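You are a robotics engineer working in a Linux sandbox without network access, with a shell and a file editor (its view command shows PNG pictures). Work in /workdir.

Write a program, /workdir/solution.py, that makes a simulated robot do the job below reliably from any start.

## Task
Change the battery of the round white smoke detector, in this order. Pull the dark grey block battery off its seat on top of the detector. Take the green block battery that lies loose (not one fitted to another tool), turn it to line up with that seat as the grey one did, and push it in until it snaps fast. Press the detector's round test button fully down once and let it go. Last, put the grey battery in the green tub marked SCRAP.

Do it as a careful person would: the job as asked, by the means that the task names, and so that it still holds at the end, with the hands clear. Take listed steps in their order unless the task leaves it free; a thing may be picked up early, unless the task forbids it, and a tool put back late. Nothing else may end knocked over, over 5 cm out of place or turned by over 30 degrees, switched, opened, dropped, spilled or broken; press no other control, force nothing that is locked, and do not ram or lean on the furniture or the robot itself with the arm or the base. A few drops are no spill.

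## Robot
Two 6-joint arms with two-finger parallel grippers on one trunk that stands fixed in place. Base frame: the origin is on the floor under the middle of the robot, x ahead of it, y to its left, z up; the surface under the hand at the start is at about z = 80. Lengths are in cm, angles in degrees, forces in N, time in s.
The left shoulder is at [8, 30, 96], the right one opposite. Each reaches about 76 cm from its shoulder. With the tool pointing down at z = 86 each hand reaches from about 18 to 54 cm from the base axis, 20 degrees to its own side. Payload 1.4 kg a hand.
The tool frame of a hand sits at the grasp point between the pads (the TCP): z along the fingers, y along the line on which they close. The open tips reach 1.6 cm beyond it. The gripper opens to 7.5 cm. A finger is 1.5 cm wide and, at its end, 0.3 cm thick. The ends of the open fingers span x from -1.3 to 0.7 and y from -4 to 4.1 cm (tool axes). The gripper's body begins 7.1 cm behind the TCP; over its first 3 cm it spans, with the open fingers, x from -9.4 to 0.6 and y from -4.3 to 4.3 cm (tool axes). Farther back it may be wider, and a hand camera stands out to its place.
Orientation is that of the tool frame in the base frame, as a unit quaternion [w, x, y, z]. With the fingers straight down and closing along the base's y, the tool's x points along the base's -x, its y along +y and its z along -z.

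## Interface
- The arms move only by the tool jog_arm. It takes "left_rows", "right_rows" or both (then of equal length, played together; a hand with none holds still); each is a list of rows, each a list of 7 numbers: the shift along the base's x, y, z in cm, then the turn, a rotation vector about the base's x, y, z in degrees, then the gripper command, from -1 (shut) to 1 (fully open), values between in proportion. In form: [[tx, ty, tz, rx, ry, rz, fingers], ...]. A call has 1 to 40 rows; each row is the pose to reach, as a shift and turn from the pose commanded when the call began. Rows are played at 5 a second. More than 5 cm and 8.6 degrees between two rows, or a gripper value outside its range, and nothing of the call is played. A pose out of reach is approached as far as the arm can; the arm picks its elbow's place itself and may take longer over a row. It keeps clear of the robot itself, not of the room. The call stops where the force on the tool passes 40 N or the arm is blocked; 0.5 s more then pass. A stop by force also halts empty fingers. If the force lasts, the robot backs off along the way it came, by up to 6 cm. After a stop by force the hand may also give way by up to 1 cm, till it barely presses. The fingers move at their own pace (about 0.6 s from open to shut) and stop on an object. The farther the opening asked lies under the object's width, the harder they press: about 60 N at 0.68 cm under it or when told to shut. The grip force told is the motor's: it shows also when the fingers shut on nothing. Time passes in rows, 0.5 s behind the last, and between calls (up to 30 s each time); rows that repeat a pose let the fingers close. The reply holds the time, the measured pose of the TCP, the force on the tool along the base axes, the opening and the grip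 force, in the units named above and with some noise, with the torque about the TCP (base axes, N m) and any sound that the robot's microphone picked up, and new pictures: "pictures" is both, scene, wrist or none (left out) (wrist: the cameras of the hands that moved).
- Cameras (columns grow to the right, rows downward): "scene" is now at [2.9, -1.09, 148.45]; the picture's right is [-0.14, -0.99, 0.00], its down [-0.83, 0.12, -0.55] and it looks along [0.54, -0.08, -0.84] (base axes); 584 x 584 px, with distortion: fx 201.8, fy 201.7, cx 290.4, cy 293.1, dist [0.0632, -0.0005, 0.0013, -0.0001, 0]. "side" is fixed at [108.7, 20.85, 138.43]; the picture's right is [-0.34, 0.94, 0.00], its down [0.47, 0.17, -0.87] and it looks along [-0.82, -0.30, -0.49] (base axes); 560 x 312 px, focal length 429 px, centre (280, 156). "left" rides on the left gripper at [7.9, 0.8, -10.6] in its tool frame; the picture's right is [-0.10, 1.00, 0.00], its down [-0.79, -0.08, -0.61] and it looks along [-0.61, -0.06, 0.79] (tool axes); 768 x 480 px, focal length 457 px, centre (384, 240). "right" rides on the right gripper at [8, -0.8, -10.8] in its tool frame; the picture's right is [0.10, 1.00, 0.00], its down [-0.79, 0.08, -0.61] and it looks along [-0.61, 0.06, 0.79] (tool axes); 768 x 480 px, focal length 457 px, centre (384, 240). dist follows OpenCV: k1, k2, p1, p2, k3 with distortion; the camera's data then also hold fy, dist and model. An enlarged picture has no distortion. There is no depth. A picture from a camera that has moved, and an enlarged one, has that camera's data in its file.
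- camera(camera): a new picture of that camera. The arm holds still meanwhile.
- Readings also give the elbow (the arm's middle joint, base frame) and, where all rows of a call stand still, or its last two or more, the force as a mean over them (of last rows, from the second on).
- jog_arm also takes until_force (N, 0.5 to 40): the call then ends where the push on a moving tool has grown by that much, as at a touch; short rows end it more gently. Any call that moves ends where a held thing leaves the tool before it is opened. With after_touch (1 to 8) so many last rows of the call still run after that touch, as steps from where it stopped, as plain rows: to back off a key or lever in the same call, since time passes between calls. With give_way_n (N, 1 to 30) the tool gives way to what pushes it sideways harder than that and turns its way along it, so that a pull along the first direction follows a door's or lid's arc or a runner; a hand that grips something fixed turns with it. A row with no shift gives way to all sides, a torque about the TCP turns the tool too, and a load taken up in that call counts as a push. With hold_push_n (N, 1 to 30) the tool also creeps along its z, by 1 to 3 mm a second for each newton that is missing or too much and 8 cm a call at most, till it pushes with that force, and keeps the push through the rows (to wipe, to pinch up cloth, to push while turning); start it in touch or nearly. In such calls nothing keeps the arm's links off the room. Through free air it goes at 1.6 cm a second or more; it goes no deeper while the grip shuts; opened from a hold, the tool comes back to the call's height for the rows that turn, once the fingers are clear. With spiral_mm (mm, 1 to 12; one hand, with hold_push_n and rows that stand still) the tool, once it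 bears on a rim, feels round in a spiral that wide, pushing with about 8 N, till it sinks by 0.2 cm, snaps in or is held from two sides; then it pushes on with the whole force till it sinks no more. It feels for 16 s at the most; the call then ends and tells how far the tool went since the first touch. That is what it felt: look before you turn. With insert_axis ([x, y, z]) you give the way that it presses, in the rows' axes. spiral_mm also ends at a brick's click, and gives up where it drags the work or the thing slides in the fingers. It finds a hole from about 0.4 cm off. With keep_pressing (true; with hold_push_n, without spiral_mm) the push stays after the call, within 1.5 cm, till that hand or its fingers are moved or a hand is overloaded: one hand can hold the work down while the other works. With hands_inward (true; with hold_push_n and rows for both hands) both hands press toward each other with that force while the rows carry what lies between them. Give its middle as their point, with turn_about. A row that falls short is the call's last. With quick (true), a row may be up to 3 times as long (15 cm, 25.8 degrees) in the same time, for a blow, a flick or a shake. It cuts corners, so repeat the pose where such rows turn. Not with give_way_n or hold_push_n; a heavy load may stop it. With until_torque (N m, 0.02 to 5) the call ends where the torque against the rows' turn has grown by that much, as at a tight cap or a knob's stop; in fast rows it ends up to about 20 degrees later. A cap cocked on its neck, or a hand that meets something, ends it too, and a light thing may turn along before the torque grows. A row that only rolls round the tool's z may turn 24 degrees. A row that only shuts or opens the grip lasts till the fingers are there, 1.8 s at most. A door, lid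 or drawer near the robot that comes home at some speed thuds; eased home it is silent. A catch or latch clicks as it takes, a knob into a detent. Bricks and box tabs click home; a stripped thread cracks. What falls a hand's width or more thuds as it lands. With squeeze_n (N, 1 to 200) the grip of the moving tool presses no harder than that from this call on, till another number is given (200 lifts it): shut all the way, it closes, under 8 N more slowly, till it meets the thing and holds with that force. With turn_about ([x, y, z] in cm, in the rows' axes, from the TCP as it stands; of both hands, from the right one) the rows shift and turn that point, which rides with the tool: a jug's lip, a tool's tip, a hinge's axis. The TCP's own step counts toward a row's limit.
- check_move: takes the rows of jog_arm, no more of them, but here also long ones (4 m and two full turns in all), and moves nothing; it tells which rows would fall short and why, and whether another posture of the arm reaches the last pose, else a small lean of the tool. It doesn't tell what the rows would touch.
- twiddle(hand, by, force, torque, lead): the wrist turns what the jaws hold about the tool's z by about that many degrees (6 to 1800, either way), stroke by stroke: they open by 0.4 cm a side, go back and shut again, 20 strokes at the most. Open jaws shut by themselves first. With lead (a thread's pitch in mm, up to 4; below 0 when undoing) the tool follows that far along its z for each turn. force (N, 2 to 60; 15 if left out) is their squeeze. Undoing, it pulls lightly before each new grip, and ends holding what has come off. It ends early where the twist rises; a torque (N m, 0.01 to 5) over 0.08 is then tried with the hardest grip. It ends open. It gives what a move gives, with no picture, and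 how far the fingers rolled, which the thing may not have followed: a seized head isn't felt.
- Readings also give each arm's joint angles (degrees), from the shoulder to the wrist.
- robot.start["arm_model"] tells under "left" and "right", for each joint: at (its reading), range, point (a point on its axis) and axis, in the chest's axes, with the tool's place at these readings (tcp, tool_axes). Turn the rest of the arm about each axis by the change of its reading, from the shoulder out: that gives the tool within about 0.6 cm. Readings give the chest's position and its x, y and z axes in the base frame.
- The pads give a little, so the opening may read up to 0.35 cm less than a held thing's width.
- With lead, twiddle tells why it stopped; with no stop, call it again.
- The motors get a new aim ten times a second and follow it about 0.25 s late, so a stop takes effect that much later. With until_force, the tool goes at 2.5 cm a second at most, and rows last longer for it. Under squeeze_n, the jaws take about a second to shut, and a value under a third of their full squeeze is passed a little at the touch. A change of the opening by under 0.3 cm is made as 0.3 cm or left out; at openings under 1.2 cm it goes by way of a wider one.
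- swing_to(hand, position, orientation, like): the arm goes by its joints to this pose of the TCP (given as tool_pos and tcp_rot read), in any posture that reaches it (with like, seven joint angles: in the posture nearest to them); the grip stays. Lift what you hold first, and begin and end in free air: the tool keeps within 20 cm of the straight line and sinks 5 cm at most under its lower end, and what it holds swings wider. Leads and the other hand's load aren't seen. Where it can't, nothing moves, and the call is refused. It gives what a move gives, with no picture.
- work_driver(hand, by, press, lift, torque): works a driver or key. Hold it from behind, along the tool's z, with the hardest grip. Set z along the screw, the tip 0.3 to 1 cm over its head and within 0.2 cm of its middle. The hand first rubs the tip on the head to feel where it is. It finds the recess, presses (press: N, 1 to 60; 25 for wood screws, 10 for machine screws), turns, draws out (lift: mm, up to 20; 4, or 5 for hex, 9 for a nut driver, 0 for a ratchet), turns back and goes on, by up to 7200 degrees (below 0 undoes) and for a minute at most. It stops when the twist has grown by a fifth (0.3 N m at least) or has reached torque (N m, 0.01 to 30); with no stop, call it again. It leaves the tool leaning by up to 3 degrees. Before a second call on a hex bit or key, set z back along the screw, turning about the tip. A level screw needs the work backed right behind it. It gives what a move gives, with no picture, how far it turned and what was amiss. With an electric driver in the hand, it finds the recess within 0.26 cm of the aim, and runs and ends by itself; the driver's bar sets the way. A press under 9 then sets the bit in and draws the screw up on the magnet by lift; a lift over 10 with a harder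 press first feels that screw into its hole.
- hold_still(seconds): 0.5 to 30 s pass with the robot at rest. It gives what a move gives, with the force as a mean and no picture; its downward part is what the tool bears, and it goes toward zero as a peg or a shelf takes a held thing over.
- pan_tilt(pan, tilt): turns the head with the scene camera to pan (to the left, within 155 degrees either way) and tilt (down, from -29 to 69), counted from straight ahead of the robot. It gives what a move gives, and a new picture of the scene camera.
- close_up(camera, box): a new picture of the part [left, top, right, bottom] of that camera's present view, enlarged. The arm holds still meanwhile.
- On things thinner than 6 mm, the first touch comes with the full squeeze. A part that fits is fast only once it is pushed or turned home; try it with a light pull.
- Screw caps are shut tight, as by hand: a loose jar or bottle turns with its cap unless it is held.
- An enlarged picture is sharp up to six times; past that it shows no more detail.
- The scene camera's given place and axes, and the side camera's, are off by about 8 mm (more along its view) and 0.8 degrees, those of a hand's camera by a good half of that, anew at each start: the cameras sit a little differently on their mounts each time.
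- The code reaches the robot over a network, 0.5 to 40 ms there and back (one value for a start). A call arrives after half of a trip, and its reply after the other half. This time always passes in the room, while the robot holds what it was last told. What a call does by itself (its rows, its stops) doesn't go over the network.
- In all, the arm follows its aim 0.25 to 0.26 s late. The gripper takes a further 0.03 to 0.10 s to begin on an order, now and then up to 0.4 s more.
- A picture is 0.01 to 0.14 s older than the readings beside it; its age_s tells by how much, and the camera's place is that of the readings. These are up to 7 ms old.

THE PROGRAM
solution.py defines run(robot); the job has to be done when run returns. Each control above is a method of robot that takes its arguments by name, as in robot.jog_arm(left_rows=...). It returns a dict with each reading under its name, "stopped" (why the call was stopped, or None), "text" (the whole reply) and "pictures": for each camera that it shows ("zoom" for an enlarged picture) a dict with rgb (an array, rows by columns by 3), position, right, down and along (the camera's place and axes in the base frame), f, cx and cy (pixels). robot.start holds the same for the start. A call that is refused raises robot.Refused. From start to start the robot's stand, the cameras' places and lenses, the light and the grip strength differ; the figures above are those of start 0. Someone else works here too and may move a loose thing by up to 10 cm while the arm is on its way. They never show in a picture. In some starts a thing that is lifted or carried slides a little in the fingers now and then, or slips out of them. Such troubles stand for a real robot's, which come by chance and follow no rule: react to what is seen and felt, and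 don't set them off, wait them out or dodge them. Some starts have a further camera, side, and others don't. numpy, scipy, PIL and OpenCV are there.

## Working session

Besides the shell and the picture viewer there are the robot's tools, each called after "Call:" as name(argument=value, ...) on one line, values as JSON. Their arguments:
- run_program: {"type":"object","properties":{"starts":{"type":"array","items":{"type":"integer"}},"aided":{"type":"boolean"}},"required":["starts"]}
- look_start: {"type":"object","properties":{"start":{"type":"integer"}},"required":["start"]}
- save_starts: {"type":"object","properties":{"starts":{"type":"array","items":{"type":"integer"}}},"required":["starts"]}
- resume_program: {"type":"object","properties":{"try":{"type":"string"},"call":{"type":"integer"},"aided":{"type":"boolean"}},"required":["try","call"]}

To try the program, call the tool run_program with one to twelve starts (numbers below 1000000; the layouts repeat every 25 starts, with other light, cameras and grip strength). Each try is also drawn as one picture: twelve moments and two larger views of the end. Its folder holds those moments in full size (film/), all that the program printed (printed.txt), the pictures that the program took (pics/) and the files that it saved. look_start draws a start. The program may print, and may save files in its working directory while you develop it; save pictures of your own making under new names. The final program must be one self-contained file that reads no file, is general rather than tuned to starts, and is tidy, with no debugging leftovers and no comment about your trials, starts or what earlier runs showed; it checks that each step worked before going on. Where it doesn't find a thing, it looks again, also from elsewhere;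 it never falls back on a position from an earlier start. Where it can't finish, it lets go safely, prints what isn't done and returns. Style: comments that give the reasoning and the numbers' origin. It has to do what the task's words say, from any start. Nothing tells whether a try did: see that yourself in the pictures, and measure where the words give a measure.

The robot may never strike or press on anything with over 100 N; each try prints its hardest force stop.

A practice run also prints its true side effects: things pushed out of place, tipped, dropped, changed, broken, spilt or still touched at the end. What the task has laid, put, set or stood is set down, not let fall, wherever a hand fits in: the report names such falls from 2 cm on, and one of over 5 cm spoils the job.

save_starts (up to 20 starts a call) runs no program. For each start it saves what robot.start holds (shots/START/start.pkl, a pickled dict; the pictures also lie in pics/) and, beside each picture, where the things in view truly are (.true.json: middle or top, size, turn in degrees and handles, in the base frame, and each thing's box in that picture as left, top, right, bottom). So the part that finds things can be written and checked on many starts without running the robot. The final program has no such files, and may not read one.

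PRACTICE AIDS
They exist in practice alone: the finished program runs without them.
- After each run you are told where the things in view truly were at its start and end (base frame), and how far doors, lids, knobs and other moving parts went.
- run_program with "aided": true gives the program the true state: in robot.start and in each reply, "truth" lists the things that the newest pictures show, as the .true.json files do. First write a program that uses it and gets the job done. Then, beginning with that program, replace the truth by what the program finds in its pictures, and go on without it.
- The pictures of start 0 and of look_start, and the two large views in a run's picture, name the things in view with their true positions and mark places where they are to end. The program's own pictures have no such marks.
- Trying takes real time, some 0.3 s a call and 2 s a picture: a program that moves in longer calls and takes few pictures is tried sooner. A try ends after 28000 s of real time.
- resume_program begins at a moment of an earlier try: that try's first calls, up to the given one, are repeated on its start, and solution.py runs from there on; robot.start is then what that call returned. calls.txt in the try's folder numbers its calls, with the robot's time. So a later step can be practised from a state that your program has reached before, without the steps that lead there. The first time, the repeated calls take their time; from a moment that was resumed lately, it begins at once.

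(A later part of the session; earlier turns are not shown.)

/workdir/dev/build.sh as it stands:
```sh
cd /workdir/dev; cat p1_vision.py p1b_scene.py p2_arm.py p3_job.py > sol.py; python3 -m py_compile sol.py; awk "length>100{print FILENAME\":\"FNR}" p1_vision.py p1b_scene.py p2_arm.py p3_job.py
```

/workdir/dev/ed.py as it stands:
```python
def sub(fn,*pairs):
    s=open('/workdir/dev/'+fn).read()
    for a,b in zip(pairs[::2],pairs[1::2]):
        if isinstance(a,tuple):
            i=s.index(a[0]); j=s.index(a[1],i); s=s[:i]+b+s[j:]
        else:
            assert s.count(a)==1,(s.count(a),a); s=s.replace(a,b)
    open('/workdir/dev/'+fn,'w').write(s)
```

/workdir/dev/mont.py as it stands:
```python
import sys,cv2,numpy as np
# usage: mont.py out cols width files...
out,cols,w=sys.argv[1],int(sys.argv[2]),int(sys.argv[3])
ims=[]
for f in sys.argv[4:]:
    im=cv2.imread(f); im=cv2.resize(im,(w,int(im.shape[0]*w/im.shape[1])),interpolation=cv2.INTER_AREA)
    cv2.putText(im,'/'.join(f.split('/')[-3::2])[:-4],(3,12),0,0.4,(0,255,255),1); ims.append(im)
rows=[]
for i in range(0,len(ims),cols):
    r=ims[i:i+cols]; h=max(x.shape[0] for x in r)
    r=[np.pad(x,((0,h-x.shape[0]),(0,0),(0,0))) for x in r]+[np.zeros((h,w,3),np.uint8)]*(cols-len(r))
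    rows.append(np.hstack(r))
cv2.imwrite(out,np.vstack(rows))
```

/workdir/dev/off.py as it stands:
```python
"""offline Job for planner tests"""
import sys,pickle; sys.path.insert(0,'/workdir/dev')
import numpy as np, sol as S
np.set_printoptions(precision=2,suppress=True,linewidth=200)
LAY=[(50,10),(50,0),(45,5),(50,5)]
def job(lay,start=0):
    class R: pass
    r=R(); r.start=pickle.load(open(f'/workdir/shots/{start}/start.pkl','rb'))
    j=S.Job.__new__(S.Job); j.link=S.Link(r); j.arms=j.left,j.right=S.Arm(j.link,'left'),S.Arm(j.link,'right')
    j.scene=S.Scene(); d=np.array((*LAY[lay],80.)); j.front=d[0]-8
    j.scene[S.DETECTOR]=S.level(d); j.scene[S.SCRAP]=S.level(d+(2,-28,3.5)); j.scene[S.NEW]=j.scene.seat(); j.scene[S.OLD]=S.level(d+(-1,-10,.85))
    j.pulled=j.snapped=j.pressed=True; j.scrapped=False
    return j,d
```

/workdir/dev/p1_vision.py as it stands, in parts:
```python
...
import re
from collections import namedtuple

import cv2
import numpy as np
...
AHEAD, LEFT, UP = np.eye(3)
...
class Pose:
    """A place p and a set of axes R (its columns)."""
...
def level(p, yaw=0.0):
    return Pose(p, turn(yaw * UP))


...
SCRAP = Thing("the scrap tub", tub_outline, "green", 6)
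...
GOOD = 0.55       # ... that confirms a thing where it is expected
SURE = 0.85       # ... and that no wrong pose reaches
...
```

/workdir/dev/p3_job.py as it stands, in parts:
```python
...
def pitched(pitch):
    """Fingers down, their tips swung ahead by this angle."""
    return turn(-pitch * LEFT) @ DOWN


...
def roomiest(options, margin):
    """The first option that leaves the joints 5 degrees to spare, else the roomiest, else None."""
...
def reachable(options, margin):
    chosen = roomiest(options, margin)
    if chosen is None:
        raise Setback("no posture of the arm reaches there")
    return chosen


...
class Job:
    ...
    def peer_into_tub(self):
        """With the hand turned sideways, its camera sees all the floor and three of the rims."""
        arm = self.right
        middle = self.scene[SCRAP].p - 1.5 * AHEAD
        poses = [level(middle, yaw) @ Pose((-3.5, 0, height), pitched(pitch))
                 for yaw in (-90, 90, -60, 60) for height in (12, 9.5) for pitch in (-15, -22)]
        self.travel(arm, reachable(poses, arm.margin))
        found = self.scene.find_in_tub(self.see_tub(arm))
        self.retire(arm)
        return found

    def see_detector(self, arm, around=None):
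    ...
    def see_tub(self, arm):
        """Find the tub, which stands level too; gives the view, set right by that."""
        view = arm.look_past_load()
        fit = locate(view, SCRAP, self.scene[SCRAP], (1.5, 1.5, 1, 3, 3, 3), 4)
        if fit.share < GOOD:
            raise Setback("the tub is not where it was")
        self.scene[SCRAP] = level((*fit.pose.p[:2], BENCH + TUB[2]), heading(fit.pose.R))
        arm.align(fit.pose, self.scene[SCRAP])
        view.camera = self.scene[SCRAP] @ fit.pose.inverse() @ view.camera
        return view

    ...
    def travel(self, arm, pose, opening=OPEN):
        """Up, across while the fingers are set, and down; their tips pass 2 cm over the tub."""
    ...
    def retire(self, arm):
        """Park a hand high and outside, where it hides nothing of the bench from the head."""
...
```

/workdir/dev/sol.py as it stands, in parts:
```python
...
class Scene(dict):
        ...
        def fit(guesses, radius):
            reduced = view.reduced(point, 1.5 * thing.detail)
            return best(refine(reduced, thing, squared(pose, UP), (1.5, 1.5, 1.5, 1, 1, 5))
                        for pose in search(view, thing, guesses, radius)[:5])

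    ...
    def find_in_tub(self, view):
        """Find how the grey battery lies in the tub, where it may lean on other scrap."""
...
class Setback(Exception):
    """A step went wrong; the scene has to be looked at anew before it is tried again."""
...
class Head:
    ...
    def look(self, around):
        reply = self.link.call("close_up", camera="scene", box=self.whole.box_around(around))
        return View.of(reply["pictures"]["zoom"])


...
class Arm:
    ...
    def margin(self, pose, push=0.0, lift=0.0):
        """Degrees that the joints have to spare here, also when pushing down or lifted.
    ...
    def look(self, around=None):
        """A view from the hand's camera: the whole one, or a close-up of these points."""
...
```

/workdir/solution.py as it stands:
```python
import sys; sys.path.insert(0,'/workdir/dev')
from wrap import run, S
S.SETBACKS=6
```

View /workdir/view/a.jpg

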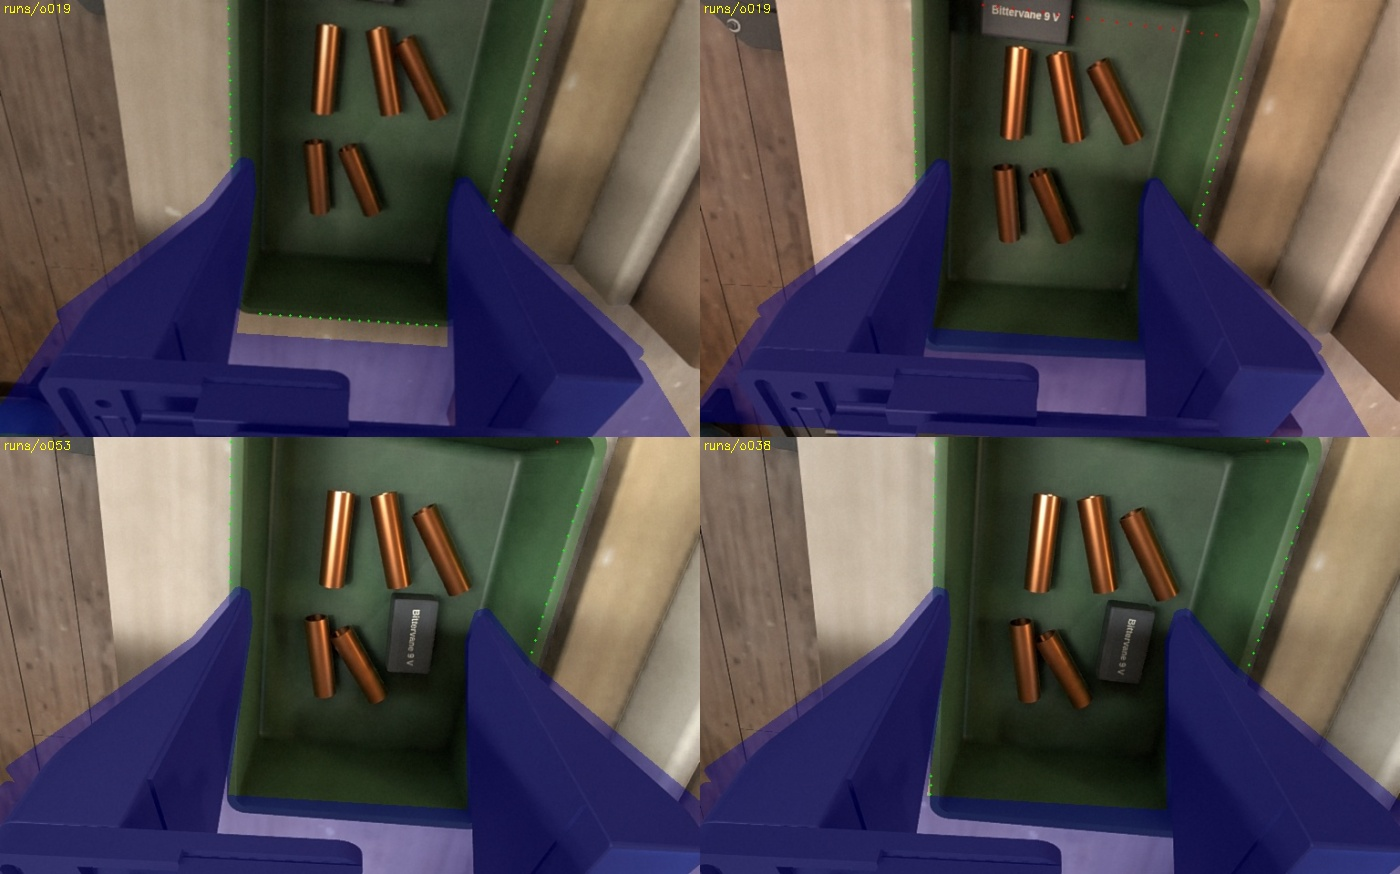

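```bash
cd /workdir; sed -n '/def tub_drops/,$p' dev/scen.py | head -50; grep -n -B14 -A3 "does not get to its place" runs/070_start126/log.txt | cut -c1-175 | head -40; grep -h "locate scrap tub" runs/05[5-9]_*/log.txt runs/06[0-39]_*/log.txt runs/066_*/log.txt runs/068_*/log.txt 2>/dev/null | awk '{print $6}' | sort | awk '{n++; if(n<12) print} END{print n}' | tr '\n' ' '
```

```text
def tub_drops(j,n):
    rng=np.random.default_rng(int(1000*j.right.reading().p.sum())); arm=j.right
    retry(j,j.take_off_old); j.snapped=j.pressed=True
    for k in range(n):
        s=rng.uniform(0,1); x,y=np.interp(s,(0,.8,1),(-2.6,1,3)),np.interp(s,(0,.8,1),(9.3,0,0))
        def fall():
            j.take(arm,S.OLD,lambda: j.way_to_take(arm,S.OLD,j.scene[S.OLD]))
            p=j.scene[S.SCRAP]@S.Pose((x,y,0),S.pitched(S.HANDY)@arm.grasp.R)
            j.carry(arm,p); arm.held=None; arm.fingers(4.5); arm.command(arm.aim.raised(2))
        if retry(j,fall)=='fail': return
        j.scrapped=False; j.retire(arm); P=pipes(j); S.print(f'--- DROPPED at {x:.1f} {y:.1f}',wrap.tr('grey block battery')); log('PIPES',P)
        if retry(j,j.scrap_old,8)=='fail': return
        j.retire(arm); P=pipes(j); S.print('--- OK',wrap.tr('grey block battery')); log('PIPES',P)
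68-[74 t102]   above scrap tub 1.00/1.00 [ 50.29 -28.18  83.5 ] [0.  0.  0.8] | true [52.0, -28.0, 83.5] y-90.0 t0 o020
69-[75 t102]   above grey battery 1.00/1.00 [ 48.48 -14.44  80.85] [ 0.  -0.   0.2] | true [50.4, -14.1, 80.8] y-1.0 t0 o021
70-[76 t102]   above green battery 1.00/1.00 [47.56 12.35 80.85] [-0.   0.   0.4] | true [50.0, 13.0, 80.8] y0.0 t0 o022
71-[76 t102]     oriented [47.56 12.35 80.85] [-0.   0.   0.4] ['0.96*0.73', '0.76*0.73', '-', '-']
72-[76 t102] take ['right', 'the grey battery', <function tub_drops.<locals>.fall.<locals>.<lambda> at 0x7fadb4c0f240>]
73-[76 t102] pick ['right', 'the grey battery', (0, 1, 10, 0)]
74-[78 t107]   mount right 1.00 [-0.23  0.2   0.76] [-0.1  0.   0.1]
75-[78 t107]   locate smoke detector 0.82/0.97 [47.88 -0.39 79.98] [-0.   0.   0.4] d [-0.   0.1 -0.  -0.   0.   0.1] | true [50.1, 0.0, 81.5] y0.0 t0 o023
76-[78 t107]     align right [-2.06 -1.32 -0.22] [-2.1  1.1 -0.1]
77-[81 t114]   locate grey battery 1.00/0.88 [ 48.27 -15.32  80.61] [-0.7  0.1 -0.4] d [-0.2 -0.9 -0.2 -0.7  0.1 -0.6] | true [50.4, -14.1, 80.8] y-1.0 t0 o024
78-[83 t116]    settle r [0.2, 1.5] [ 48.16 -15.24  83.86] err [-0.11 -0.09 -0.15 -0.11  0.19 -0.15] F [2.9, 0.8, -2.0] w 6.0
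79-[84 t116]   locate grey battery 1.00/0.71 [ 48.25 -15.4   80.61] [-0.1 -0.3 -0.5] d [-0.  -0.1  0.  -0.1 -0.3 -0. ] | true [50.4, -14.1, 80.8] y-1.0 t0 o025
80-[84 t116] close_on ['right', 'the grey battery', (0, 1, 10, 0)]
81-[90 t122]    FAILED settle r [ 48.59 -14.88  82.87] err [ 0.34  0.35  1.06  0.7  -1.09  0.18] F [2.8, 2.7, 10.3]
82:[90 t122] >> setback: the right hand does not get to its place
83-[90 t122] let_go []
84-[91 t124] survey []
85-[93 t129]     parklag right 0.3
0.93/0.47 1.00/0.28 1.00/0.31 1.00/0.32 1.00/0.32 1.00/0.32 1.00/0.32 1.00/0.32 1.00/0.32 1.00/0.32 1.00/0.33 175 
```

```bash
cd /workdir; sed -n '50,66p;86,118p' runs/070_start126/log.txt | cut -c1-175; python3 dev/mont.py view/a.jpg 2 600 runs/070_start126/o024.jpg runs/070_start126/o025.jpg
```

```text
[60 t84] pick ['right', 'the grey battery', (1, 1, 22, 0)]
[62 t90]   mount right 1.00 [-0.23  0.2   0.76] [-0.1  0.   0.1]
[62 t90]   locate smoke detector 0.87/1.00 [47.89 -0.5  79.58] [0.1 0.8 0.5] d [-0.  -0.1 -0.4  0.1  0.8  0.3] | true [50.1, 0.0, 81.5] y0.0 t0 o013
[62 t90]     align right [-2.08 -1.27 -0.24] [-2.1  1.2  0. ]
[65 t93]   locate grey battery 1.00/0.88 [ 44.59 -12.89  80.77] [ 0.5 -0.3  1. ] d [ 4.4 -2.8 -0.1  0.5 -0.3  0.1] | true [46.7, -12.1, 80.8] y0.0 t0 o014
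[65 t93] >> setback: the grey battery lies otherwise than expected
[65 t93] let_go []
[65 t93] take ['right', 'the grey battery', <function tub_drops.<locals>.fall.<locals>.<lambda> at 0x7fadb4c0f240>]
[65 t93] pick ['right', 'the grey battery', (1, 1, 22, 0)]
[69 t97]   locate grey battery 0.00/0.00 [ 47.39 -16.84  85.41] [ -5.5 -10.1  -2.1] d [  2.8  -4.    4.6  -5.4 -10.1  -3.1] | true [50.4, -14.1, 80.8] y-1.0 t0 o015
[69 t97]   locate grey battery 0.00/0.00 [ 48.17 -16.47  84.94] [-11.9  14.7  -5.8] d [  3.6  -3.6   4.2 -12.   14.6  -6.8] | true [50.4, -14.1, 80.8] y-1.0 t0 o016
[69 t97]   locate grey battery 0.00/0.00 [ 46.18 -16.07  85.24] [ 78.  -11.6  -1.8] d [  1.6  -3.2   4.5 -11.7  -6.6  -9.8] | true [50.4, -14.1, 80.8] y-1.0 t0 o017
[69 t97]   locate grey battery 0.74/0.92 [ 46.62 -15.09  81.99] [ 0.3 70.9  0.7] d [  2.   -2.2   1.2   0.9 -19.1  -0.8] | true [50.4, -14.1, 80.8] y-1.0 t0 o018
[69 t97] >> setback: the grey battery is not where it was
[69 t97] let_go []
[69 t97] survey []
[71 t102]     parklag right 0.2
[95 t129]   above smoke detector 0.96/1.00 [47.91 -0.44 80.  ] [0.  0.  0.3] | true [50.1, 0.0, 81.5] y0.0 t0 o026
[96 t129]   above scrap tub 0.83/1.00 [ 50.3  -28.29  83.5 ] [0.  0.  0.9] | true [52.0, -28.1, 83.5] y-90.0 t0 o027
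[97 t129]   above grey battery 1.00/1.00 [ 48.49 -14.45  80.85] [ 0.  -0.   0.3] | true [50.4, -14.1, 80.8] y-1.0 t0 o028
[98 t129]   above green battery 1.00/1.00 [47.56 12.35 80.85] [-0.   0.   0.4] | true [50.0, 13.0, 80.8] y0.0 t0 o029
[98 t129]     oriented [47.56 12.35 80.85] [-0.   0.   0.4] ['0.96*0.73', '0.75*0.73', '-', '-']
[98 t129] take ['right', 'the grey battery', <function tub_drops.<locals>.fall.<locals>.<lambda> at 0x7fadb4bd9f80>]
[98 t129] move_aside ['the grey battery']
[98 t129] pick ['right', 'the grey battery', (0, 1, 22, 0)]
[100 t134]   mount right 1.00 [-0.23  0.2   0.76] [-0.1  0.   0.1]
[100 t134]   locate smoke detector 0.84/0.99 [47.98 -0.49 80.01] [-0.  -0.   0.1] d [ 0.1 -0.   0.  -0.  -0.  -0.2] | true [50.1, 0.0, 81.5] y0.0 t0 o030
[100 t134]     align right [-2.11 -1.3  -0.23] [-2.1  1.2  0.1]
[103 t141]   locate grey battery 0.96/0.71 [ 48.02 -15.35  80.46] [-0.3 -0.3 -0.1] d [-0.5 -0.9 -0.4 -0.3 -0.3 -0.4] | true [50.4, -14.1, 80.8] y-1.0 t0 o031
[105 t144]    settle r [0.2, 1.5] [ 47.98 -14.93  83.92] err [-0.04  0.05  0.03 -0.01  0.08  0.2 ] F [1.4, 1.5, -0.8] w 6.0
[106 t144]   locate grey battery 0.99/0.70 [ 48.07 -15.38  80.51] [ 0.  -0.  -0.3] d [ 0.1 -0.   0.1  0.  -0.  -0.1] | true [50.4, -14.1, 80.8] y-1.0 t0 o032
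[106 t144] close_on ['right', 'the grey battery', (0, 1, 22, 0)]
[109 t148]    settle r [0.12] [ 48.09 -15.02  81.67] err [ 0.02 -0.01 -0.07 -0.03  0.19  0.05] F [-2.3, 0.2, -0.9] w 6.0
[110 t149]    fingers r [0.0] [ 48.2  -15.03  81.67] err  F [-3.3, -0.7, 0.0] w 4.51
[110 t149] carry ['right', '[ 42.83 -10.44  80.85] [ 0.   0.  15.3]']
[114 t156]    settle r [0.15] [ 42.61 -10.14  84.  ] err [-0.12 -0.04 -0.21 -0.21  0.28 -0.06] F [0.7, -0.4, -0.8] w 4.51
[123 t163]    touch_down r [] [ 42.84 -10.08  81.59] err [ 0.11  0.02 -0.42  0.18 -0.16 -0.04] F [-0.8, -0.6, 4.9] w 4.51
[123 t163] release ['right']
[125 t166]    fingers r [5.91] [ 42.84 -10.07  81.67] err  F [0.6, 0.9, 1.3] w 5.92
[126 t167] survey []
[128 t173]     parklag right 0.27
[130 t173]   above smoke detector 0.96/1.00 [47.91 -0.44 80.  ] [0.  0.  0.3] | true [50.1, 0.0, 81.5] y0.0 t0 o033
[131 t173]   above scrap tub 0.93/1.00 [ 50.3  -28.28  83.5 ] [0.  0.  0.9] | true [52.0, -28.1, 83.5] y-90.0 t0 o034
[132 t173]   above grey battery 1.00/1.00 [43.27 -9.9  80.85] [ 0.  -0.  15.9] | true [45.2, -9.5, 80.8] y15.0 t0 o035
[133 t173]   above green battery 1.00/1.00 [47.56 12.35 80.85] [-0.   0.   0.4] | true [50.0, 13.0, 80.8] y0.0 t0 o036
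[133 t173]     oriented [47.56 12.35 80.85] [-0.   0.   0.4] ['0.96*0.74', '0.76*0.73', '-', '-']
[133 t173] pick ['right', 'the grey battery', (1, 1, 22, 0)]
[135 t178]   mount right 1.00 [-0.23  0.2   0.76] [-0.1  0.   0.1]
[135 t178]   locate smoke detector 0.86/1.00 [47.84 -0.42 80.01] [-0.   0.1  0.3] d [-0.1  0.   0.  -0.   0.1  0.1] | true [50.1, 0.0, 81.5] y0.0 t0 o037
[135 t178]     align right [-2.06 -1.31 -0.26] [-2.1  1.1  0. ]
```

View /workdir/view/a.jpg

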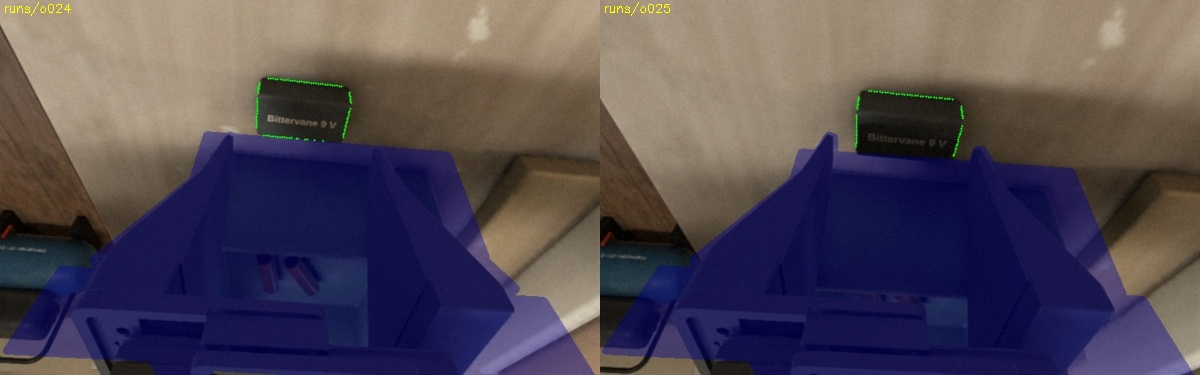

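```bash
cd /workdir; awk 'NR>130' runs/070_start126/log.txt | grep -v -E "mount|above (grey|green|smoke)|parklag|oriented|let_go|PIPES|align" | cut -c1-170 | sed -n '8,75p'
```

```text
[154 t203]   locate grey battery 0.88/1.00 [ 49.05 -27.54  81.01] [102.4 -12.4  -1.1] d [ 0.  -0.1 -0.1 12.7 -6.9 -8.3] | true [51.0, -25.7, 82.2] y-5.0 t22 o047
[154 t203]     find_in_tub True [ 49.12 -27.32  81.15] [51.0, -25.7, 82.2] y-5.0 t22
[156 t208] scrap_old []
[156 t208] take ['right', 'the grey battery', <function Job.scrap_old.<locals>.<lambda> at 0x7fadb4c0dbc0>]
[156 t208] pick ['right', 'the grey battery', (0, 1, 10, 0)]
[158 t213]   locate grey battery 0.65/1.00 [ 48.7  -27.46  81.14] [ -0.2  -1.6 -10.3] d [-0.4 -0.1 -0.  -0.3 -1.6 -3.9] | true [51.0, -25.7, 82.2] y-5.0 t22 o049
[158 t213]   locate grey battery 0.77/1.00 [ 48.85 -27.23  81.58] [  5.  -21.5  -2.8] d [ -0.3   0.1   0.4   3.8 -21.7   3.5] | true [51.0, -25.7, 82.2] y-5.0 t22 o050
[158 t213]   locate grey battery 0.76/1.00 [ 48.66 -27.1   81.62] [109.  -17.2  -4.5] d [-0.5  0.2  0.5 19.1 -8.7 -6.9] | true [51.0, -25.7, 82.2] y-5.0 t22 o051
[158 t213]   locate grey battery 0.54/1.00 [ 49.18 -27.55  81.17] [-4.6 88.2 -4. ] d [ 0.1 -0.2  0.  -5.6 -1.4  6.7] | true [51.0, -25.7, 82.2] y-5.0 t22 o052
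[159 t215]    settle r [0.2] [ 48.79 -27.23  89.48] err [-0.07  0.08 -0.37 -0.08  0.55  0.13] F [7.2, 0.7, 0.2] w 6.0
[160 t216]    settle r [0.2, 1.5] [ 48.85 -27.4   84.81] err [-0.01 -0.09  0.26 -0.04 -0.53 -0.09] F [0.2, 1.1, 2.1] w 6.0
[161 t216]   locate grey battery 0.52/1.00 [ 48.87 -27.41  81.17] [ 0.   0.  -3.4] d [ 0.   0.1  0.   0.  -0.   0.5] | true [51.0, -25.7, 82.2] y-5.0 t22 o053
[161 t216]   locate grey battery 0.80/1.00 [ 48.81 -27.65  81.48] [  4.9 -14.5  -8.2] d [ -0.   -0.2   0.3   4.4 -14.7  -4.3] | true [51.0, -25.7, 82.2] y-5.0 t22 o054
[161 t216]   locate grey battery 0.79/1.00 [ 48.75 -27.29  81.74] [ 86.4 -18.5   3.9] d [ -0.1   0.2   0.6  -3.4 -14.2  -5.5] | true [51.0, -25.7, 82.2] y-5.0 t22 o055
[161 t216]   locate grey battery 0.52/1.00 [ 48.92 -27.7   81.01] [-9.9 83.3 -9.4] d [  0.1  -0.2  -0.1 -12.7  -5.9   4.2] | true [51.0, -25.7, 82.2] y-5.0 t22 o056
[161 t216] close_on ['right', 'the grey battery', (0, 1, 10, 0)]
[164 t221]    settle r [0.12] [ 48.9  -27.71  82.27] err [ 0.04  0.03 -0.08  0.16  0.02  0.02] F [-1.3, 0.1, -1.6] w 6.0
[165 t222]    fingers r [0.0] [ 48.89 -27.77  82.37] err  F [-1.4, -0.2, -0.5] w 4.79
[165 t222] carry ['right', '[ 50.87 -30.09  81.4 ] [-9.5 -9.6 90.2]']
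[168 t228]   locate scrap tub 1.00/0.43 [ 50.25 -29.77  83.5 ] [-0.4 -1.3  0.5] d [ 0.4  0.3  0.  -0.4 -1.3 -0.1] | true [52.0, -28.1, 83.5] y-90.0 t0 o057
[168 t228]     free_floor [ 3.3 -0.1 -0. ]
[170 t233]    settle r [0.15] [ 53.05 -29.84  84.77] err [-0.06  0.01  0.11 -0.09  0.27  0.07] F [0.5, 0.1, 1.7] w 4.78
[178 t239]    touch_down r [] [ 53.23 -29.86  82.31] err [ 0.12 -0.01 -0.15  0.03 -0.31  0.09] F [0.2, 0.9, 5.3] w 4.78
[178 t239] release ['right']
[180 t242]    fingers r [6.18] [ 53.22 -29.89  82.33] err  F [3.1, -0.4, -0.1] w 6.17
[184 t246]   locate scrap tub 1.00/0.53 [ 50.25 -29.59  83.24] [0.2 0.4 0.7] d [ 0.   0.2 -0.3  0.2  0.4  0.2] | true [52.0, -28.1, 83.5] y-90.0 t0 o058
[186 t249] >> --- OK [54.4, -28.3, 81.9] y93.0 t18
[186 t249] survey []
[189 t249]   above scrap tub 1.00/1.00 [ 50.29 -28.32  83.5 ] [0.  0.  0.7] | true [52.0, -28.1, 83.5] y-90.0 t0 o060
[190 t249] peer_into_tub []
[192 t257]   locate scrap tub 1.00/0.42 [ 50.12 -29.5   83.75] [-0.1  0.   0.6] d [-0.2 -1.2  0.3 -0.1  0.  -0.1] | true [52.0, -28.1, 83.5] y-90.0 t0 o062
[192 t257]   locate grey battery 0.98/1.00 [ 52.52 -29.72  81.63] [ 12.3  13.  -86.2] d [ 0.   0.2  0.5 16.5  0.3  3.3] | true [54.4, -28.3, 81.9] y93.0 t18 o063
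[192 t257]   locate grey battery 0.99/1.00 [ 52.52 -29.72  81.63] [ 12.4  13.2 -86. ] d [-0.2  0.   0.5 16.3  2.2 -6.7] | true [54.4, -28.3, 81.9] y93.0 t18 o064
[192 t257]   locate grey battery 0.98/1.00 [ 52.52 -29.72  81.64] [ 13.1 -12.6  92.5] d [-0.2  0.   0.5 16.3 -0.9 13. ] | true [54.4, -28.3, 81.9] y93.0 t18 o065
[192 t257]   locate grey battery 0.87/1.00 [ 52.59 -28.7   81.18] [ 66.   63.8 -64. ] d [ 0.   0.2  0.4 -5.9 -6.1  3.7] | true [54.4, -28.3, 81.9] y93.0 t18 o066
[192 t257]     find_in_tub True [ 52.6  -29.89  81.15] [54.4, -28.3, 81.9] y93.0 t18
[194 t262] take ['right', 'the grey battery', <function tub_drops.<locals>.fall.<locals>.<lambda> at 0x7fadb4bd98a0>]
[194 t262] pick ['right', 'the grey battery', (0, -1, 10, -10)]
[196 t266]   locate grey battery 0.63/1.00 [ 52.95 -29.79  80.59] [ -0.    0.3 -85.5] d [ 0.3  0.1 -0.6  0.2  0.2  1.2] | true [54.4, -28.3, 81.9] y93.0 t18 o068
[196 t266]   locate grey battery 0.74/1.00 [ 52.52 -29.65  81.34] [  3.8  10.5 -86.3] d [-0.1  0.2  0.2  9.1  4.6  0.1] | true [54.4, -28.3, 81.9] y93.0 t18 o069
[196 t266]   locate grey battery 0.69/1.00 [ 52.58 -29.76  81.21] [ 57.3 -69.7 -58.7] d [ -0.    0.1   0.1 -14.1   4.   -0.1] | true [54.4, -28.3, 81.9] y93.0 t18 o070
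[196 t266]   locate grey battery 0.72/1.00 [ 52.31 -30.59  80.85] [ 74.   72.4 -51.6] d [-0.3 -0.7 -0.3  9.5 -9.3  4.9] | true [54.4, -28.3, 81.9] y93.0 t18 o071
[197 t268]    settle r [0.2] [ 52.46 -29.37  90.27] err [ 0.    0.04  0.04 -0.02 -0.01 -0.01] F [-6.6, -1.2, -1.5] w 5.97
[198 t270]    settle r [0.2, 1.5] [ 52.28 -29.42  84.55] err [-0.18 -0.01 -0.38 -0.28  0.68  0.03] F [1.7, 0.4, 1.8] w 5.97
[199 t270]   locate grey battery 0.51/1.00 [ 52.68 -30.01  81.13] [ -0.    0.  -86.6] d [ 0.  -0.3 -0.   0.   0.   0.3] | true [54.4, -28.3, 81.9] y93.0 t18 o072
[199 t270]   locate grey battery 0.75/1.00 [ 53.21 -30.11  80.88] [  7.5  12.6 -86.2] d [ 0.6 -0.4 -0.3 12.8  3.6  0.3] | true [54.4, -28.3, 81.9] y93.0 t18 o073
[199 t270]   locate grey battery 0.44/1.00 [ 53.06 -30.06  80.99] [ 84.4 -62.4 -72.4] d [ 0.4 -0.4 -0.2 12.9 -4.3  2. ] | true [54.4, -28.3, 81.9] y93.0 t18 o074
[199 t270]   locate grey battery 0.00/0.00 [ 55.66 -33.42  84.93] [ 78.7  45.4 -58.5] d [  3.   -3.8   3.8  -4.9 -23.2  -8.8] | true [54.4, -28.3, 81.9] y93.0 t18 o075
[199 t270] close_on ['right', 'the grey battery', (0, -1, 10, -10)]
[205 t277]    settle r [0.12] [ 52.98 -29.64  83.1 ] err [ 0.18  0.19  0.37  0.56 -0.43  0.27] F [2.3, 0.6, 6.4] w 5.97
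[206 t278]    fingers r [0.0] [ 52.93 -29.75  82.99] err  F [-2.9, 0.1, 4.8] w 4.69
[206 t278] carry ['right', '[ 53.08 -29.67  83.5 ] [  9.1  -9.  -89.1]']
[207 t282]     elbow right 32.2 [54.8, -28.39, 93.59] 17
[209 t288]    fingers r [4.5] [ 52.5  -29.69  92.64] err  F [2.7, 0.1, -0.8] w 4.74
[211 t292] heard: thud
[212 t292] >> --- DROPPED at 2.6 0.0 [57.3, -27.2, 81.9] y96.0 t140
[212 t292] survey []
[215 t292]   above scrap tub 1.00/1.00 [ 50.76 -28.12  83.5 ] [ 0.   0.  -1.3] | true [52.5, -27.9, 83.5] y-92.0 t0 o077
[216 t292]   locate grey battery 0.77/0.59 [ 49.78 -31.18  80.34] [ 80.2 -45.2 -52. ] d [-0.   0.1 -0.1  2.3  3.5  1.6] | true [57.3, -27.2, 81.9] y96.0 t140 o078
[216 t292] peer_into_tub []
[218 t299]   locate scrap tub 1.00/0.42 [ 50.57 -29.34  83.54] [-0.2 -0.  -1.5] d [-0.2 -1.2  0.  -0.2 -0.  -0.2] | true [52.5, -27.9, 83.5] y-92.0 t0 o080
[218 t299]   locate grey battery 0.88/1.00 [ 55.25 -28.88  80.89] [ 57.4 -65.3 -61.8] d [  0.1  -0.1  -0.3 -11.1   6.8  -5.6] | true [57.3, -27.2, 81.9] y96.0 t140 o081
[218 t299]   locate grey battery 0.62/1.00 [ 55.05 -29.    80.95] [  0.4  -2.4 -83.6] d [-0.  -0.2 -0.2 -0.7 -2.3 -3.4] | true [57.3, -27.2, 81.9] y96.0 t140 o082
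[218 t299]   locate grey battery 0.88/1.00 [ 55.26 -28.89  80.85] [ 57.1 -65.4 -61.8] d [  0.1  -0.1  -0.3 -10.7   8.    4.2] | true [57.3, -27.2, 81.9] y96.0 t140 o083
[218 t299]   locate grey battery 0.60/1.00 [ 55.57 -28.99  80.58] [ -1.6   0.2 -82.9] d [ 0.1 -0.2 -0.6 -0.4  1.5  7.1] | true [57.3, -27.2, 81.9] y96.0 t140 o084
[218 t299]     find_in_tub True [ 55.19 -28.8   81.15] [57.3, -27.2, 81.9] y96.0 t140
[220 t304] scrap_old []
[220 t304] take ['right', 'the grey battery', <function Job.scrap_old.<locals>.<lambda> at 0x7fadb4bdbba0>]
```

```bash
cd /workdir/dev; cat > /tmp/e.py <<'E'
from ed import sub
sub('p3_job.py','''        """With the hand turned sideways, its camera sees all the floor and three of the rims."""
        arm = self.right
        middle = self.scene[SCRAP].p - 1.5 * AHEAD
        poses = [level(middle, yaw) @ Pose((-3.5, 0, height), pitched(pitch))
                 for yaw in (-90, 90, -60, 60) for height in (12, 9.5) for pitch in (-15, -22)]
        self.travel(arm, reachable(poses, arm.margin))
        found = self.scene.find_in_tub(self.see_tub(arm))
        self.retire(arm)
        return found
''','''        """With the hand turned sideways, its camera sees the floor and three of the rims.

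        The tub all but fills the picture, and the hand may be 3 cm off; so both ends get a look.
        """
        arm, found = self.right, False
        for back in (6, 1.5, 8.5):
            middle = self.scene[SCRAP].p - 1.5 * AHEAD
            poses = [level(middle, yaw) @ Pose((-back, 0, height), pitched(pitch))
                     for yaw in (-90, 90, -60, 60) for height in (12, 9.5) for pitch in (-15, -22)]
            with suppress(Setback):
                self.travel(arm, reachable(poses, arm.margin))
                found = self.scene.find_in_tub(self.see_tub(arm))
            if found:
                break
        self.retire(arm)
        return found
''')
sub('p3_job.py','''        if fit.share < GOOD:
            raise Setback("the tub is not where it was")''','''        if fit.share < SURE:                   # its two long rims alone would give 0.7
            raise Setback("the tub is not where it was")''')
sub('p1_vision.py','''from collections import namedtuple
''','''from collections import namedtuple
from contextlib import suppress
''')
E
PYTHONPATH=. python3 /tmp/e.py; sh build.sh; cat > t24.py <<'E'
from off import *
for lay in range(4):
    j,d=job(lay); arm=j.right
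    for dx in (-2,0,2):
      out=[]
      for back in (6,1.5,8.5):
        middle=j.scene[S.SCRAP].p+(dx-1.5)*S.AHEAD
        opts=[(yaw,h,p) for yaw in (-90,90,-60,60) for h in (12,9.5) for p in (-15,-22)]
        f=lambda o: arm.margin(S.level(middle,o[0])@S.Pose((-back,0,o[1]),S.pitched(o[2])))
        o=S.roomiest(opts,f); out.append((o,round(f(o)) if o else None))
      print(lay,dx,out)
E
python3 t24.py; cd ..; grep -h "locate scrap tub" runs/0[3-6]*/log.txt | awk '{print $6}' | sort | head -30 | tr '\n' ' '
```

```text
0 -2 [((-90, 12, -15), 11), ((-90, 12, -15), 11), ((-90, 12, -15), 10)]
0 0 [((-90, 12, -15), 8), ((-90, 12, -15), 9), ((-90, 12, -15), 8)]
0 2 [((-90, 12, -22), 7), ((-90, 12, -22), 7), ((-90, 12, -22), 6)]
1 -2 [((-90, 12, -15), 11), ((-90, 12, -15), 8), ((-90, 12, -15), 11)]
1 0 [((-90, 12, -15), 7), ((-90, 9.5, -15), 10), ((-90, 12, -15), 8)]
1 2 [((-90, 9.5, -15), 8), ((-90, 9.5, -15), 6), ((-90, 12, -22), 5)]
2 -2 [((-90, 12, -15), 16), ((-90, 12, -15), 16), ((-90, 12, -15), 16)]
2 0 [((-90, 12, -15), 14), ((-90, 12, -15), 14), ((-90, 12, -15), 14)]
2 2 [((-90, 12, -15), 12), ((-90, 12, -15), 12), ((-90, 12, -15), 12)]
3 -2 [((-90, 12, -15), 11), ((-90, 12, -15), 11), ((-90, 12, -15), 11)]
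3 0 [((-90, 12, -15), 9), ((-90, 12, -15), 7), ((-90, 12, -15), 9)]
3 2 [((-90, 12, -22), 7), ((-90, 9.5, -15), 8), ((-90, 12, -22), 7)]
0.00/0.00 0.00/0.00 0.18/0.47 0.53/0.42 0.54/0.43 0.55/0.44 0.58/0.45 0.58/0.47 0.79/0.44 0.79/0.45 0.79/0.45 0.81/0.45 0.82/0.52 0.83/0.75 0.89/0.36 0.93/0.47 0.93/0.64 0.97/0.32 1.00/0.25 1.00/0.26 1.00/0.28 1.00/0.28 1.00/0.29 1.00/0.30 1.00/0.31 1.00/0.32 1.00/0.32 1.00/0.32 1.00/0.32 1.00/0.32 
```

```bash
cd /workdir; grep "locate scrap tub" runs/0[3-6]*/log.txt | awk '$6+0<0.95' | cut -c1-190
```

```text
runs/030_start10/log.txt:[13 t187]   locate scrap tub 0.82/0.52 [ 48.42 -24.7   82.91] [ 0.6  0.4 -0.2] d [ 0.9 -1.8 -0.6  0.6  0.4 -0.5] | true [47.0, -23.0, 83.5] y-90.0 t0 o011
runs/030_start10/log.txt:[30 t209]   locate scrap tub 0.79/0.44 [ 48.39 -24.07  83.64] [-0.7 -0.2  0.1] d [ 0.9 -1.2  0.1 -0.7 -0.2 -0.2] | true [47.0, -23.0, 83.5] y-90.0 t0 o032
runs/030_start10/log.txt:[47 t229]   locate scrap tub 0.81/0.45 [ 48.36 -23.71  83.81] [-0.3  0.3 -0.3] d [ 0.8 -0.8  0.3 -0.3  0.3 -0.6] | true [47.0, -23.0, 83.5] y-90.0 t0 o053
runs/030_start10/log.txt:[52 t240]   locate scrap tub 0.93/0.64 [ 47.98 -23.78  82.91] [-0.8 -0.6 -0.9] d [-0.4 -0.1 -0.6 -0.8 -0.6 -0.7] | true [47.0, -23.0, 83.5] y-90.0 t0 o059
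runs/030_start10/log.txt:[74 t267]   locate scrap tub 0.79/0.45 [ 47.81 -23.34  84.15] [-0.8  0.2 -0.8] d [ 0.7 -0.4  0.6 -0.8  0.2 -1.5] | true [46.5, -23.1, 83.5] y-90.0 t0 o075
runs/030_start10/log.txt:[91 t287]   locate scrap tub 0.79/0.45 [ 47.81 -23.5   83.99] [-0.8  0.3 -0.5] d [ 0.7 -0.5  0.5 -0.8  0.2 -1.2] | true [46.5, -23.1, 83.5] y-90.0 t0 o097
runs/032_start10/log.txt:[78 t269]   locate scrap tub 0.00/0.00 [ 48.26 -23.86  83.5 ] [ 0.   0.  -1.3] d [0. 0. 0. 0. 0. 0.] | true [47.0, -23.0, 83.5] y-90.0 t0 o066
runs/032_start10/log.txt:[94 t290]   locate scrap tub 0.00/0.00 [ 48.28 -23.87  83.5 ] [ 0.   0.  -1.2] d [0. 0. 0. 0. 0. 0.] | true [47.0, -23.0, 83.5] y-90.0 t0 o083
runs/034_start4/log.txt:[113 t138]   locate scrap tub 0.18/0.47 [ 52.08 -16.79  84.48] [ 0.3 -0.8  0.1] d [ 1.3  0.2  1.   0.3 -0.8 -0.1] | true [54.5, -27.0, 83.5] y-90.0 t0 o022
runs/034_start4/log.txt:[166 t196]   locate scrap tub 0.83/0.75 [ 55.28 -27.76  84.29] [ 0.   0.2 -0.4] d [ 2.2  0.1  0.8  0.   0.2 -0.3] | true [54.9, -29.2, 83.5] y-90.0 t0 o032
runs/062_start89/log.txt:[84 t107]   locate scrap tub 0.93/0.47 [ 47.48 -20.41  83.78] [ 3.3 -0.5 -0.8] d [-0.2  1.9  0.3  3.3 -0.5 -0.4] | true [47.0, -23.0, 83.5] y-90.0 t0 o027
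runs/064_start95/log.txt:[157 t222]   locate scrap tub 0.89/0.36 [ 52.95 -16.22  83.47] [ 0.  -0.1  2.2] d [-0.8  1.8 -0.   0.  -0.1  0.7] | true [52.2, -17.7, 83.5] y-89.0 t0 o050
runs/064_start95/log.txt:[174 t250]   locate scrap tub 0.53/0.42 [ 53.06 -18.3   83.51] [ 0.  -0.1  2.2] d [-0.7 -0.3  0.   0.  -0.1  0.7] | true [52.2, -17.7, 83.5] y-89.0 t0 o062
runs/064_start95/log.txt:[181 t262]   locate scrap tub 0.54/0.43 [ 53.06 -18.21  83.53] [ 0.1 -0.1  2.3] d [-0.7 -0.2  0.   0.1 -0.1  0.7] | true [52.2, -17.7, 83.5] y-89.0 t0 o067
runs/064_start95/log.txt:[188 t273]   locate scrap tub 0.55/0.44 [ 53.01 -18.01  83.51] [-0.1 -0.1  2.2] d [-0.7 -0.   0.  -0.1 -0.1  0.7] | true [52.2, -17.7, 83.5] y-89.0 t0 o072
runs/064_start95/log.txt:[195 t285]   locate scrap tub 0.58/0.47 [ 52.98 -16.96  83.52] [ 0.  -0.2  2.3] d [-0.8  1.   0.   0.  -0.2  0.7] | true [52.2, -17.7, 83.5] y-89.0 t0 o076
runs/064_start95/log.txt:[258 t376]   locate scrap tub 0.58/0.45 [ 53.03 -17.21  83.49] [ 0.1 -0.3  2.3] d [-0.7  0.7 -0.   0.1 -0.3  0.7] | true [52.2, -17.7, 83.5] y-89.0 t0 o107
```

```bash
cd /workdir/dev; cat > /tmp/e.py <<'E'
from ed import sub
sub('p3_job.py','''        if fit.share < SURE:                   # its two long rims alone would give 0.7
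''','''        if fit.share < 0.77:                   # its two long rims alone would give 0.7
''')
E
PYTHONPATH=. python3 /tmp/e.py; sh build.sh; cd ..; sed 's/,3))/,2))/' dev/exp_tubdrop.py > solution.py; cat solution.py
```

```text
import sys; sys.path.insert(0,'/workdir/dev')
import wrap, scen
from wrap import S
def run(robot): wrap.run(robot,lambda r: scen.tub_drops(S.Job(r),2))
```

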